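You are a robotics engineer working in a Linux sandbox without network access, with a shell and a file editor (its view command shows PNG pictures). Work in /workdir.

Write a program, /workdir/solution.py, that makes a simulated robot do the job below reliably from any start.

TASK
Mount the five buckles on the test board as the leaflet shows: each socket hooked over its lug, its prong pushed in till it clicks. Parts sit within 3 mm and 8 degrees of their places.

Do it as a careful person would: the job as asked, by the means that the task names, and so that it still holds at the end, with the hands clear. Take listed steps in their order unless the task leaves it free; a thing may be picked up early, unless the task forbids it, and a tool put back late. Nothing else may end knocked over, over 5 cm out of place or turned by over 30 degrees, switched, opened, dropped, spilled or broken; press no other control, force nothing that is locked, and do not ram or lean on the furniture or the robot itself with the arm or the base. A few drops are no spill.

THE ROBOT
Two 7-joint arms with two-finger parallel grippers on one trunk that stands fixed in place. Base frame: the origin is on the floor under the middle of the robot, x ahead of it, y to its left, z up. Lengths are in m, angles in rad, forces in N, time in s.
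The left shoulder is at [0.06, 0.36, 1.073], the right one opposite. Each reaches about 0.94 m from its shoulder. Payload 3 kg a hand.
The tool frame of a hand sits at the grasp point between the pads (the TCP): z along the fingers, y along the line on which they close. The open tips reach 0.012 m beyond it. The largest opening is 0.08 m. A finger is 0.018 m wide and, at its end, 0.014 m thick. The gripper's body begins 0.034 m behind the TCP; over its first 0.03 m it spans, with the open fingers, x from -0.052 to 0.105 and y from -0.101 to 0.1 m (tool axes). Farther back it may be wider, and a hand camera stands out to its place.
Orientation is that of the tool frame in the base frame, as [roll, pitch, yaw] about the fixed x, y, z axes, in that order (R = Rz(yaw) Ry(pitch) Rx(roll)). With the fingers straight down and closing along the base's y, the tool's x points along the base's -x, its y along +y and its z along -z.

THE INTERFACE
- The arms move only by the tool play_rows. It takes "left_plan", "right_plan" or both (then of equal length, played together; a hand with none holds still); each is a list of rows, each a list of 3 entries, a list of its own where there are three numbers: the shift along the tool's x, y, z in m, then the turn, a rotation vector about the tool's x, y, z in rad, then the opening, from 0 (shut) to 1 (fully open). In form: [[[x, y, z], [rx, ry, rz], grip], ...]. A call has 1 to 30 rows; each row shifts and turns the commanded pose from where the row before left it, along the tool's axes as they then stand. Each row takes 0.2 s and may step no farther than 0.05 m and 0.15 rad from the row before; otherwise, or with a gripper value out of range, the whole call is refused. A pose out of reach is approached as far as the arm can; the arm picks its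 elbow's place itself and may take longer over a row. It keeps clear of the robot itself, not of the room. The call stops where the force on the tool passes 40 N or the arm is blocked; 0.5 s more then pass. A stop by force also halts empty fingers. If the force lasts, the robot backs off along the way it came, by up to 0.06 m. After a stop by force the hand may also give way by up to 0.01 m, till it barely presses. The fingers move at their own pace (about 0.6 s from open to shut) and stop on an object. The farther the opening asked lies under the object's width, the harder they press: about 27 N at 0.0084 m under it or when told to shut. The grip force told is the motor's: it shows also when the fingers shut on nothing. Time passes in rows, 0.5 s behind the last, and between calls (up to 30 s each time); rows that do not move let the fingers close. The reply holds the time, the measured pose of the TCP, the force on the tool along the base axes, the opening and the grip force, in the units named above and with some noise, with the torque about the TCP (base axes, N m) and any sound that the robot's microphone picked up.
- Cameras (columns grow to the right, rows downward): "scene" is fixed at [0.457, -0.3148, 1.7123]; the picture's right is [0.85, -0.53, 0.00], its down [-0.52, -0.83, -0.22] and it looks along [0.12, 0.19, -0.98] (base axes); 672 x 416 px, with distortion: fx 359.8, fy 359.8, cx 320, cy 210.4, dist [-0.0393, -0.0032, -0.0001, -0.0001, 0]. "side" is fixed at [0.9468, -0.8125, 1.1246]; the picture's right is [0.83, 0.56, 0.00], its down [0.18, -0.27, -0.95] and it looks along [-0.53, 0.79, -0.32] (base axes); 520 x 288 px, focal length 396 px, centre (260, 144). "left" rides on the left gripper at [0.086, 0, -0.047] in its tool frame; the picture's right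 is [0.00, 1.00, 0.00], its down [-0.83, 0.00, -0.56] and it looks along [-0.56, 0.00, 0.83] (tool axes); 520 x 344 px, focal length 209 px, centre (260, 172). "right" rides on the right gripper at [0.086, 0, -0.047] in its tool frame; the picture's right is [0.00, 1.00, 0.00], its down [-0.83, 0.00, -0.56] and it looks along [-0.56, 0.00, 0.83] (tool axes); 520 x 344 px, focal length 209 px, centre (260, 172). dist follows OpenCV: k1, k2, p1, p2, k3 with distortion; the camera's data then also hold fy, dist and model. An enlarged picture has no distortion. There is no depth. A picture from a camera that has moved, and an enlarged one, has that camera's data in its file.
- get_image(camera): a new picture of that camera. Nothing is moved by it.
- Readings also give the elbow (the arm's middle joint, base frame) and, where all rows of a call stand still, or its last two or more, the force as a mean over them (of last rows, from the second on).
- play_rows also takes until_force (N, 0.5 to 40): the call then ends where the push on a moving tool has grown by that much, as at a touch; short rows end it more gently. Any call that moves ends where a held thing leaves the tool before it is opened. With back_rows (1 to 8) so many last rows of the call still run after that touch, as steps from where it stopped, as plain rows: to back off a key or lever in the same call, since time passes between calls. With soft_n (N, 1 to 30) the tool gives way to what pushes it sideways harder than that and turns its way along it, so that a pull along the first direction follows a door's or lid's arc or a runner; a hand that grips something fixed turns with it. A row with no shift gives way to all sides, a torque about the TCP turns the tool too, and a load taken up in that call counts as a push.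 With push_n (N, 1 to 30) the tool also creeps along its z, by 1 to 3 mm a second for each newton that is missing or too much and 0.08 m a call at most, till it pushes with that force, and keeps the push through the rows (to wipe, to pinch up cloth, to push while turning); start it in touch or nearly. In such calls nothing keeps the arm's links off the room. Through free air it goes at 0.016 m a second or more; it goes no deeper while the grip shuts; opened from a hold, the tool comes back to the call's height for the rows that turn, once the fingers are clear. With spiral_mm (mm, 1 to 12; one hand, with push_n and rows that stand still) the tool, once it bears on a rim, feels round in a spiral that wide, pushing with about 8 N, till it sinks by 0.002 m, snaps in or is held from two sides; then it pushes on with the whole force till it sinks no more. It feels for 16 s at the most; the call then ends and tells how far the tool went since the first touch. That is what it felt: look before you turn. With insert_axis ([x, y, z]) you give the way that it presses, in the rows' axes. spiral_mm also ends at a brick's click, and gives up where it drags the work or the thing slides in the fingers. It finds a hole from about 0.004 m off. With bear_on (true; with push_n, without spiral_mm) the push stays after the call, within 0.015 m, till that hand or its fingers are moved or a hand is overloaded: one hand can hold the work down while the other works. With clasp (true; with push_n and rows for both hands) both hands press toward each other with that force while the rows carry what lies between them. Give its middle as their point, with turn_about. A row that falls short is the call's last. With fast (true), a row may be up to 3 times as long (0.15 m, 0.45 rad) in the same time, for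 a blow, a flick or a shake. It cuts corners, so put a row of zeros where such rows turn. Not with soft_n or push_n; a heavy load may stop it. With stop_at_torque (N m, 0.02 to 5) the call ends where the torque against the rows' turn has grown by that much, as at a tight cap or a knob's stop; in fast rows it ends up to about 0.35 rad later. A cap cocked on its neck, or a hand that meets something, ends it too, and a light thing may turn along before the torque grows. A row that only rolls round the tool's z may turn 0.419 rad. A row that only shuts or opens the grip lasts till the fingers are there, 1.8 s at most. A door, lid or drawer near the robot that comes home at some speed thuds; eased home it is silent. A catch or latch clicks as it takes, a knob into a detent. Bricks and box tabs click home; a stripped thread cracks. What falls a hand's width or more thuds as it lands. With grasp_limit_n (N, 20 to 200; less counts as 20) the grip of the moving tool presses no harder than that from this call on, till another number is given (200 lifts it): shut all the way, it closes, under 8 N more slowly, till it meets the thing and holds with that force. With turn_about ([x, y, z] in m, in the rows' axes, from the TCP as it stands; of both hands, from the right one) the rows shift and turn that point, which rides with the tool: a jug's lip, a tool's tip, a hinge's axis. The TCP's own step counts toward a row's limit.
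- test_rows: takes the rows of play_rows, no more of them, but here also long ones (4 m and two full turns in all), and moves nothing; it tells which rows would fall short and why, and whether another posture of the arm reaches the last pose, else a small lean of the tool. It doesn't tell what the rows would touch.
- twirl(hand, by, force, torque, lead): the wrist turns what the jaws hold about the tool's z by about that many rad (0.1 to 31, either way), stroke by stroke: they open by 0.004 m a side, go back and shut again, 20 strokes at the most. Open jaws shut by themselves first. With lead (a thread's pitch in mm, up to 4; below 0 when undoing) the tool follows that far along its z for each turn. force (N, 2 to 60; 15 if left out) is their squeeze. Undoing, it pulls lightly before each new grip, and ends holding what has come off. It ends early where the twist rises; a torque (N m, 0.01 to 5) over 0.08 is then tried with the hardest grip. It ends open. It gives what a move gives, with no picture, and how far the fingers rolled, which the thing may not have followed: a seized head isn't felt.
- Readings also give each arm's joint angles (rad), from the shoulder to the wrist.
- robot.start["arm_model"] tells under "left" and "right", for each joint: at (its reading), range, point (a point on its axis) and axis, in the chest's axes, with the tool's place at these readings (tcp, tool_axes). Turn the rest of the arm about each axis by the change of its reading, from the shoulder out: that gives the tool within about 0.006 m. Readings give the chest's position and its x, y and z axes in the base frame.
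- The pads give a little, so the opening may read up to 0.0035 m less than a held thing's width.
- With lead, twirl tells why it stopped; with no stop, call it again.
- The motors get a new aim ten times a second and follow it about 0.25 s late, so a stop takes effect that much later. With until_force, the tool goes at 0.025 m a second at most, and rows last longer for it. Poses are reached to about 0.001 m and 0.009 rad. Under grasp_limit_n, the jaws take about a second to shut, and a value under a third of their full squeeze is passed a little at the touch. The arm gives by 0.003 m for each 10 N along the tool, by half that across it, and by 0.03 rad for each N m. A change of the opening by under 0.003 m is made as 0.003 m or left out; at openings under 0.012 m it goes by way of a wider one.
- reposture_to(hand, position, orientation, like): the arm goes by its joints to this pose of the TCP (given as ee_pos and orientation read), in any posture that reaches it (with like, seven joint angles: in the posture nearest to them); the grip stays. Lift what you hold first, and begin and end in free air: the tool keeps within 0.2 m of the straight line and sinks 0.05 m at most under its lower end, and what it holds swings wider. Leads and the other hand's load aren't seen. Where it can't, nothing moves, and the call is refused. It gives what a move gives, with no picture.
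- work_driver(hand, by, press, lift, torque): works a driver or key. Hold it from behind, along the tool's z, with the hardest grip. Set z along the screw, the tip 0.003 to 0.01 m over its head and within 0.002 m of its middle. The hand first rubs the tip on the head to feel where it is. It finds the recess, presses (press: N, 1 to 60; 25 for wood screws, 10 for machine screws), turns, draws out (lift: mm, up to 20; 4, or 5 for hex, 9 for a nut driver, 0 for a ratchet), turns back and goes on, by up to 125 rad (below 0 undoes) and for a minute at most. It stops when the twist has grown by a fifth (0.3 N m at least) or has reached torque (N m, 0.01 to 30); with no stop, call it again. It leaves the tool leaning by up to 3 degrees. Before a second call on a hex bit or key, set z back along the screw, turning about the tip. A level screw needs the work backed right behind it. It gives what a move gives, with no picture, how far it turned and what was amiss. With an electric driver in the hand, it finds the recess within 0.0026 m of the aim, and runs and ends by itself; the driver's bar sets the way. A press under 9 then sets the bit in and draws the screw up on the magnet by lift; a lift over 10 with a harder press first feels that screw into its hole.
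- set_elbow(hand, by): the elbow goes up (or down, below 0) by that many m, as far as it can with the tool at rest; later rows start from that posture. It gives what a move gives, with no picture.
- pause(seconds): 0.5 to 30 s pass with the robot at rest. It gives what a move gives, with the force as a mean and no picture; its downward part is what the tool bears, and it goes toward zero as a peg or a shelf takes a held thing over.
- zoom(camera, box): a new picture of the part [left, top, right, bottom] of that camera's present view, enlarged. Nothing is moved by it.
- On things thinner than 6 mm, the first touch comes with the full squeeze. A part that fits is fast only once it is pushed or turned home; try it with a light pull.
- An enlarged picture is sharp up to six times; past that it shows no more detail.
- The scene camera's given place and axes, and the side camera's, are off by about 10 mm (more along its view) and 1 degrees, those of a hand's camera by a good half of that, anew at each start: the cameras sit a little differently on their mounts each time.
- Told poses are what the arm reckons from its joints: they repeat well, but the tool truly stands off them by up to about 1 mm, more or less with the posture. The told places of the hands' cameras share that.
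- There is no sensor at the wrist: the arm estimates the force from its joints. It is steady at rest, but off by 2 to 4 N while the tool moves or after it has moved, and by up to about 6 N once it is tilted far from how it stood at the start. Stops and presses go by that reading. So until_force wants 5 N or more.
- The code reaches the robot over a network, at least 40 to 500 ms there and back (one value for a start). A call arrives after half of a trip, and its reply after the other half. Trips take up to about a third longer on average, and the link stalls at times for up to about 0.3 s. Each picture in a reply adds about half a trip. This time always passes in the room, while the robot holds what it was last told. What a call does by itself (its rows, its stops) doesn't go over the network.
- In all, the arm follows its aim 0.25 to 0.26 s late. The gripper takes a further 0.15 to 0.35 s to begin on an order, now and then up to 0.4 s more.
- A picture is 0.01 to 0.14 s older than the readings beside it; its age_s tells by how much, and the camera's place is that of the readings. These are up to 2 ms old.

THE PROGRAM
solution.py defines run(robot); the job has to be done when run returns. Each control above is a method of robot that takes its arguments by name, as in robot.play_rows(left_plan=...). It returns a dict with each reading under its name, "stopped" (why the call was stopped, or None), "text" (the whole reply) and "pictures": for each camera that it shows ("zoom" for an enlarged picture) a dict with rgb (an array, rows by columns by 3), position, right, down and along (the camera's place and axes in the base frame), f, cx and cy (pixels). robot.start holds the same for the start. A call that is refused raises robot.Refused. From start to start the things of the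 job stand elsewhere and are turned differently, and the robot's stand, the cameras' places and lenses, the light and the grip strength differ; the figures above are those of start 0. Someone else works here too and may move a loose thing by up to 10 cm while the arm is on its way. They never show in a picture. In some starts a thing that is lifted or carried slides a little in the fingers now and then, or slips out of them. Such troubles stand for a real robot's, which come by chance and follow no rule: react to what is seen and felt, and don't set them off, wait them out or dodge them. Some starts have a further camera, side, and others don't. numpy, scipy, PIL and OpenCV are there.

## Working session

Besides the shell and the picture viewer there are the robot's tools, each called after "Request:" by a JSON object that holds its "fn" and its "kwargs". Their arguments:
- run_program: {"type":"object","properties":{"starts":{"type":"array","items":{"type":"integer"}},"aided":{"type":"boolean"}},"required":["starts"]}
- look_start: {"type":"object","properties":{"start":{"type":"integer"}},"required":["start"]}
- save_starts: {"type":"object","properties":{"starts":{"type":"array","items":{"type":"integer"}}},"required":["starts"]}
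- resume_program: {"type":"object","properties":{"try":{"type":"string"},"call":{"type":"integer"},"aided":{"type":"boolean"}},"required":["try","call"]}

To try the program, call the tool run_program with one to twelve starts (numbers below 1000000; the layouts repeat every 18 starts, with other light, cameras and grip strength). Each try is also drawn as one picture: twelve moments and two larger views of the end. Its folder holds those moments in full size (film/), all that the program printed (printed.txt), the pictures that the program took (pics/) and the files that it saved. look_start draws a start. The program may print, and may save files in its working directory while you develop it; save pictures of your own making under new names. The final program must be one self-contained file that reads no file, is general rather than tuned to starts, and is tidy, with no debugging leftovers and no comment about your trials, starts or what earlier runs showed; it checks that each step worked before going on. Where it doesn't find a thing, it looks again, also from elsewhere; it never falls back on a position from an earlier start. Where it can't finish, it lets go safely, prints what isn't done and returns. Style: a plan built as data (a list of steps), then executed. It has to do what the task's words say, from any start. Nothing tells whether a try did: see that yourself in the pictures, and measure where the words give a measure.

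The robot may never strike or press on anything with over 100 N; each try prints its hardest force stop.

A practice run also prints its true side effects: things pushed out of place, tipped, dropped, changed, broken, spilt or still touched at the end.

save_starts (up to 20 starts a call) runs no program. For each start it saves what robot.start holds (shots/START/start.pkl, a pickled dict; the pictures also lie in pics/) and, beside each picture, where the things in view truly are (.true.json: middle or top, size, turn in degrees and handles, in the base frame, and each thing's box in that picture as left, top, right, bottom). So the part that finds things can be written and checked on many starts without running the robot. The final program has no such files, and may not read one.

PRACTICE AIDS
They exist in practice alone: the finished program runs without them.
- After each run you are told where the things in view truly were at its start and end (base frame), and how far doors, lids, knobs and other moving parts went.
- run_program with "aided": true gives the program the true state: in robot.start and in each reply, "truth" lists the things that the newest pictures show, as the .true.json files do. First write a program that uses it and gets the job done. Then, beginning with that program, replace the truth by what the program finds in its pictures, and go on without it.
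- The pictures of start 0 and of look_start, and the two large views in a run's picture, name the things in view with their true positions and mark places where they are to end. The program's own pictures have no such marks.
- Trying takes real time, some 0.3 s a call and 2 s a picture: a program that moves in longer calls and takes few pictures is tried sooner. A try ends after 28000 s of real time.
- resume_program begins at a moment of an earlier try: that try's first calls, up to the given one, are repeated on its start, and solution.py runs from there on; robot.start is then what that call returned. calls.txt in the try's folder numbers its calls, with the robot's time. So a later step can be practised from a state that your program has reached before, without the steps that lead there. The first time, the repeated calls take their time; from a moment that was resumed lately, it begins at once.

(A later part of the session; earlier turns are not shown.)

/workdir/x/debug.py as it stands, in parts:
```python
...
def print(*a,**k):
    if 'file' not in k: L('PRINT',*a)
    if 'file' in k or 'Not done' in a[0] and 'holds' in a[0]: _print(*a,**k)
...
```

```bash
cd /workdir && cat > chk.py <<'E'
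# true end positions (mm) copied from the run replies: board, board turn, sockets, prongs (red, yellow, green, blue, black)
import numpy as np
R={
6012:((580,-78),-45,[520,44,556,5,596,-36,638,-82,687,-135],[507,30,543,-8,583,-50,625,-95,673,-149]),
6013:((651,-7),-45,[590,115,627,77,666,35,710,-12,758,-64],[577,102,613,64,653,22,697,-26,745,-77]),
6014:((580,-148),-45,[520,-27,556,-65,595,-107,639,-153,687,-206],[506,-40,543,-78,582,-120,626,-167,674,-219]),
6015:((615,-42),-45,[555,80,591,41,631,-1,674,-47,722,-99],[542,67,578,28,618,-14,661,-60,709,-112]),
6016:((651,-7),-45,[591,115,627,77,666,34,709,-11,758,-63],[578,102,613,64,653,21,696,-25,744,-77]),
6017:((580,-78),-45,[520,44,556,6,595,-36,639,-82,688,-135],[507,31,543,-7,582,-49,625,-95,674,-148]),
6018:((580,-148),-45,[520,-27,556,-65,595,-106,639,-153,687,-205],[507,-40,542,-78,582,-119,626,-167,674,-218]),
6019:((615,-42),-45,[555,79,591,42,631,-1,674,-47,722,-99],[542,66,578,28,618,-14,661,-61,709,-112]),
6020:((580,-78),-45,[520,43,556,6,596,-36,639,-83,687,-134],[507,30,542,-7,583,-50,626,-96,674,-147]),
6021:((721,-7),-45,[661,115,698,76,737,34,780,-12,829,-64],[647,101,684,63,723,21,767,-25,815,-77]),
6022:((651,-7),-45,[590,115,627,76,666,34,709,-12,757,-64],[577,102,614,63,653,21,696,-25,744,-77]),
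6023:((615,-42),-45,[555,80,591,42,631,-1,674,-47,723,-100],[542,66,578,28,617,-14,661,-60,710,-113]),
6024:((615,-113),-45,[556,9,592,-30,631,-71,674,-118,722,-170],[543,-5,579,-43,617,-85,660,-131,709,-183]),
6025:((651,-78),-45,[591,44,627,6,666,-36,709,-82,758,-135],[578,31,613,-7,653,-49,696,-95,745,-148]),
6026:((651,-148),-45,[591,-27,627,-65,666,-107,710,-154,758,-205],[578,-40,614,-78,653,-120,696,-167,745,-219]),
6027:((580,-78),-45,[520,45,556,6,596,-36,639,-83,687,-135],[507,31,543,-8,583,-49,626,-96,674,-148]),
6028:((580,-78),-45,[520,43,555,5,596,-37,638,-83,686,-135],[506,30,542,-8,583,-50,625,-96,673,-148]),
6029:((515,305),0,[386,349,439,347,497,346,560,343,631,341],[386,330,439,328,497,327,561,325,631,322]),
}
X=np.array([-128.5,-76,-18.5,45,116]); L=32.15+.652*(np.array([15,20,25,32,40])-15); A=18.27+.649*(np.array([15,20,25,32,40])-15)
sy=60-L/2; py=60-L+(A-23.05)/2
for k,(b,t,s,p) in R.items():
    c,n=np.cos(np.radians(t)),np.sin(np.radians(t)); M=np.array([[c,-n],[n,c]])
    s=(np.reshape(s,(5,2))-b)@M; p=(np.reshape(p,(5,2))-b)@M
    print(k,'socket off %.1f  prong off %.1f  gap %.1f..%.1f'%(np.hypot(s[:,0]-X,s[:,1]-sy).max(),np.hypot(p[:,0]-X,p[:,1]-py).max(),(s-p)[:,1].min(),(s-p)[:,1].max()))
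E
python3 chk.py; for d in runs/058_* runs/059_*; do cmp -s $d/solution.py solution.py || echo differs $d; done; grep -l -i thud runs/058_*/calls.txt runs/059_*/calls.txt; head -5 runs/059_start6029/calls.txt | cut -c1-200
```

```text
6012 socket off 1.2  prong off 1.7  gap 18.4..19.8
6013 socket off 1.2  prong off 1.3  gap 18.4..19.1
6014 socket off 1.3  prong off 1.4  gap 18.4..19.1
6015 socket off 0.9  prong off 0.9  gap 18.4..18.4
6016 socket off 1.2  prong off 1.3  gap 18.4..19.8
6017 socket off 0.7  prong off 1.2  gap 18.4..19.1
6018 socket off 0.9  prong off 1.3  gap 18.4..19.1
6019 socket off 0.9  prong off 1.3  gap 18.4..19.1
6020 socket off 0.9  prong off 1.2  gap 18.4..19.1
6021 socket off 1.1  prong off 1.4  gap 18.4..19.8
6022 socket off 1.3  prong off 1.3  gap 18.4..18.4
6023 socket off 1.4  prong off 1.4  gap 18.4..19.1
6024 socket off 1.1  prong off 1.2  gap 18.4..19.8
6025 socket off 1.2  prong off 1.2  gap 18.4..19.1
6026 socket off 1.3  prong off 1.5  gap 18.4..19.1
6027 socket off 1.1  prong off 0.6  gap 18.4..19.1
6028 socket off 1.3  prong off 1.4  gap 18.4..19.1
6029 socket off 0.6  prong off 1.0  gap 18.0..19.0
1 2.3 s play_rows
2 7.6 s play_rows
3 8.1 s zoom
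4 9.5 s play_rows
5 10.8 s play_rows
```

View /workdir/runs/059_start6029/film.png

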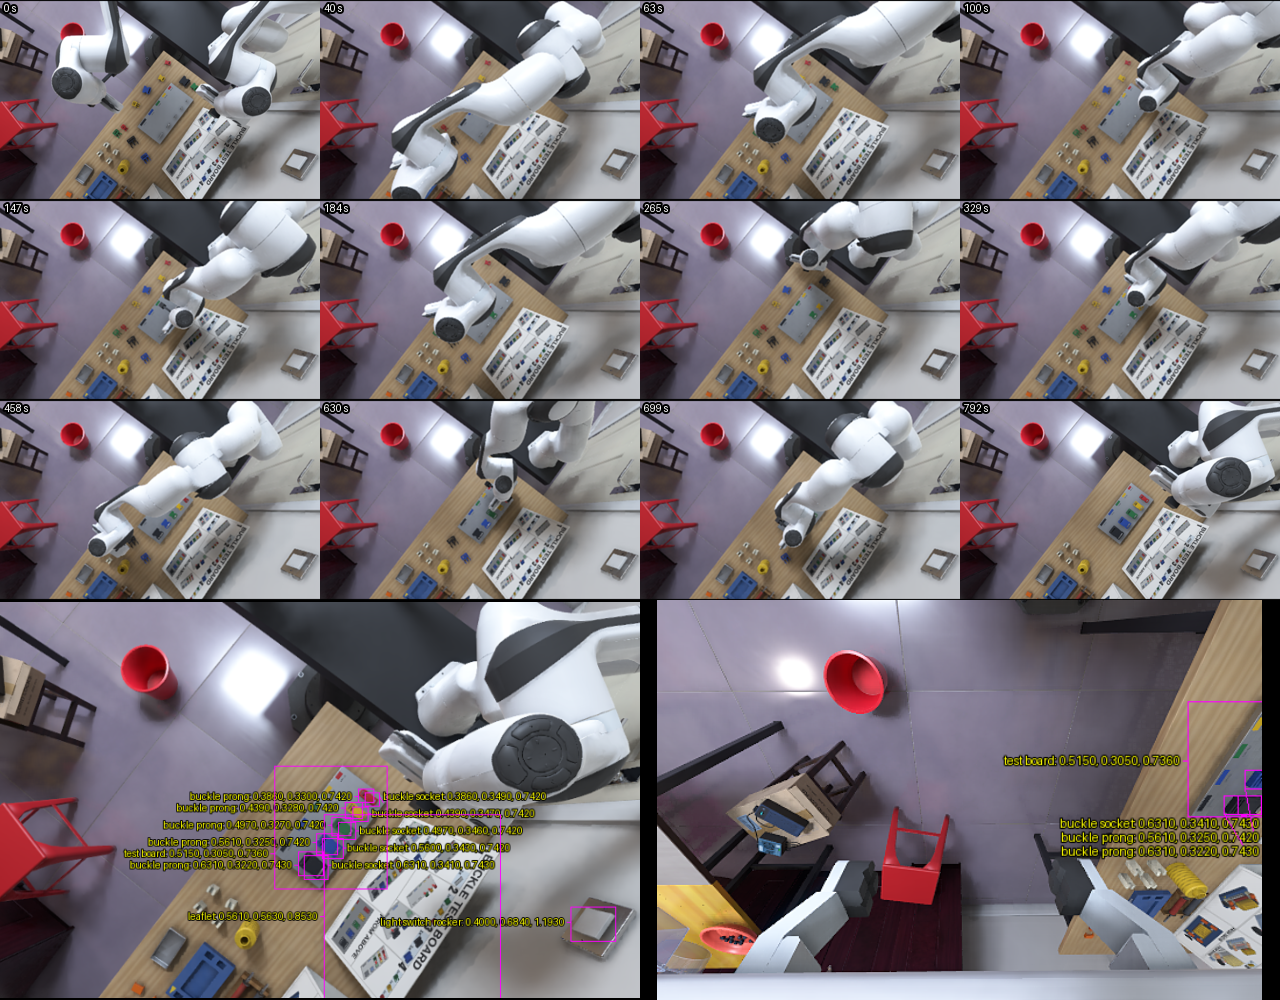

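View /workdir/runs/059_start6023/film.png

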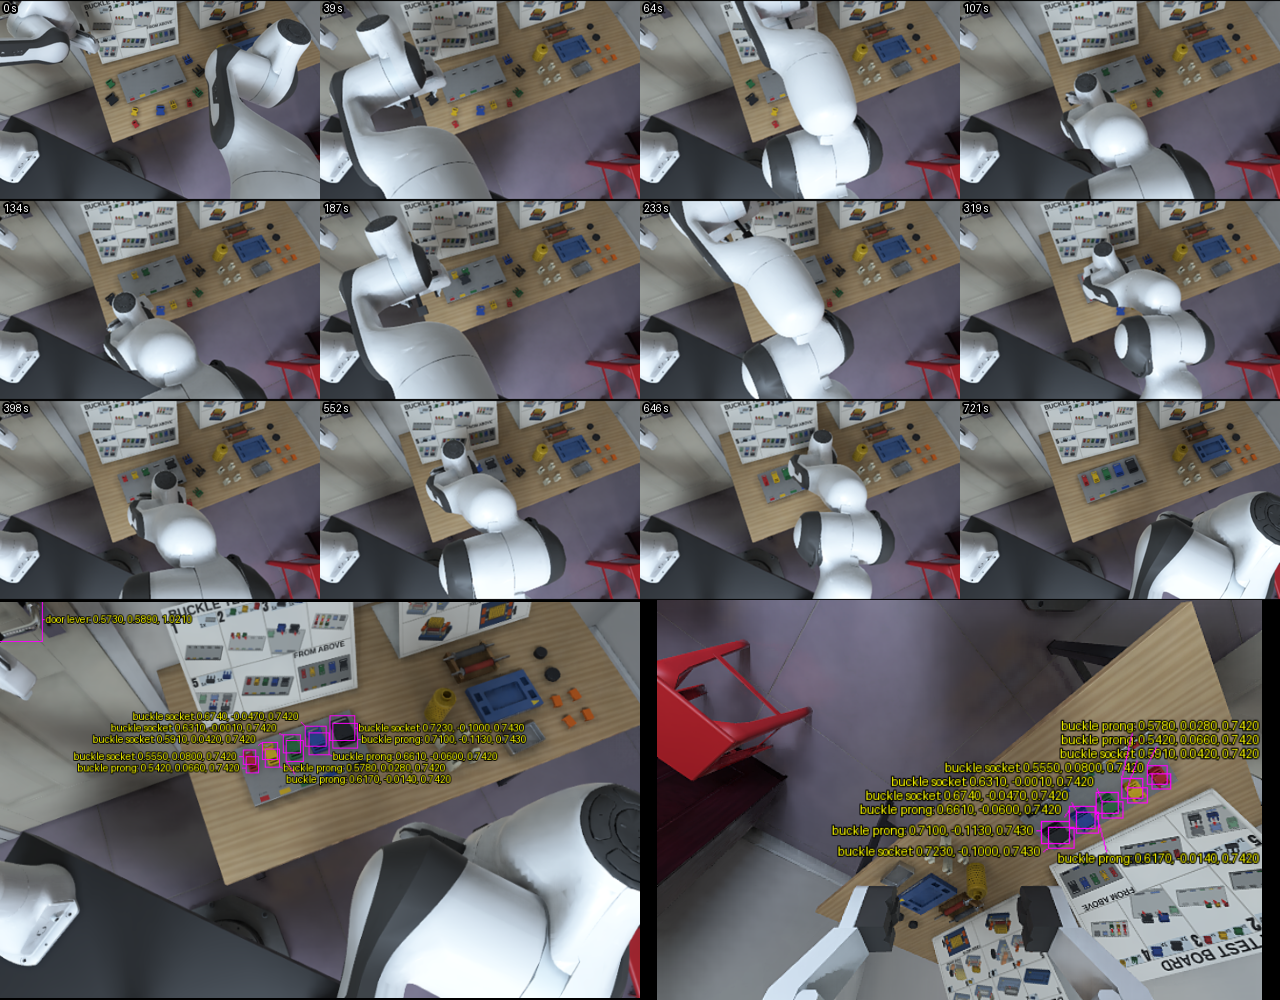

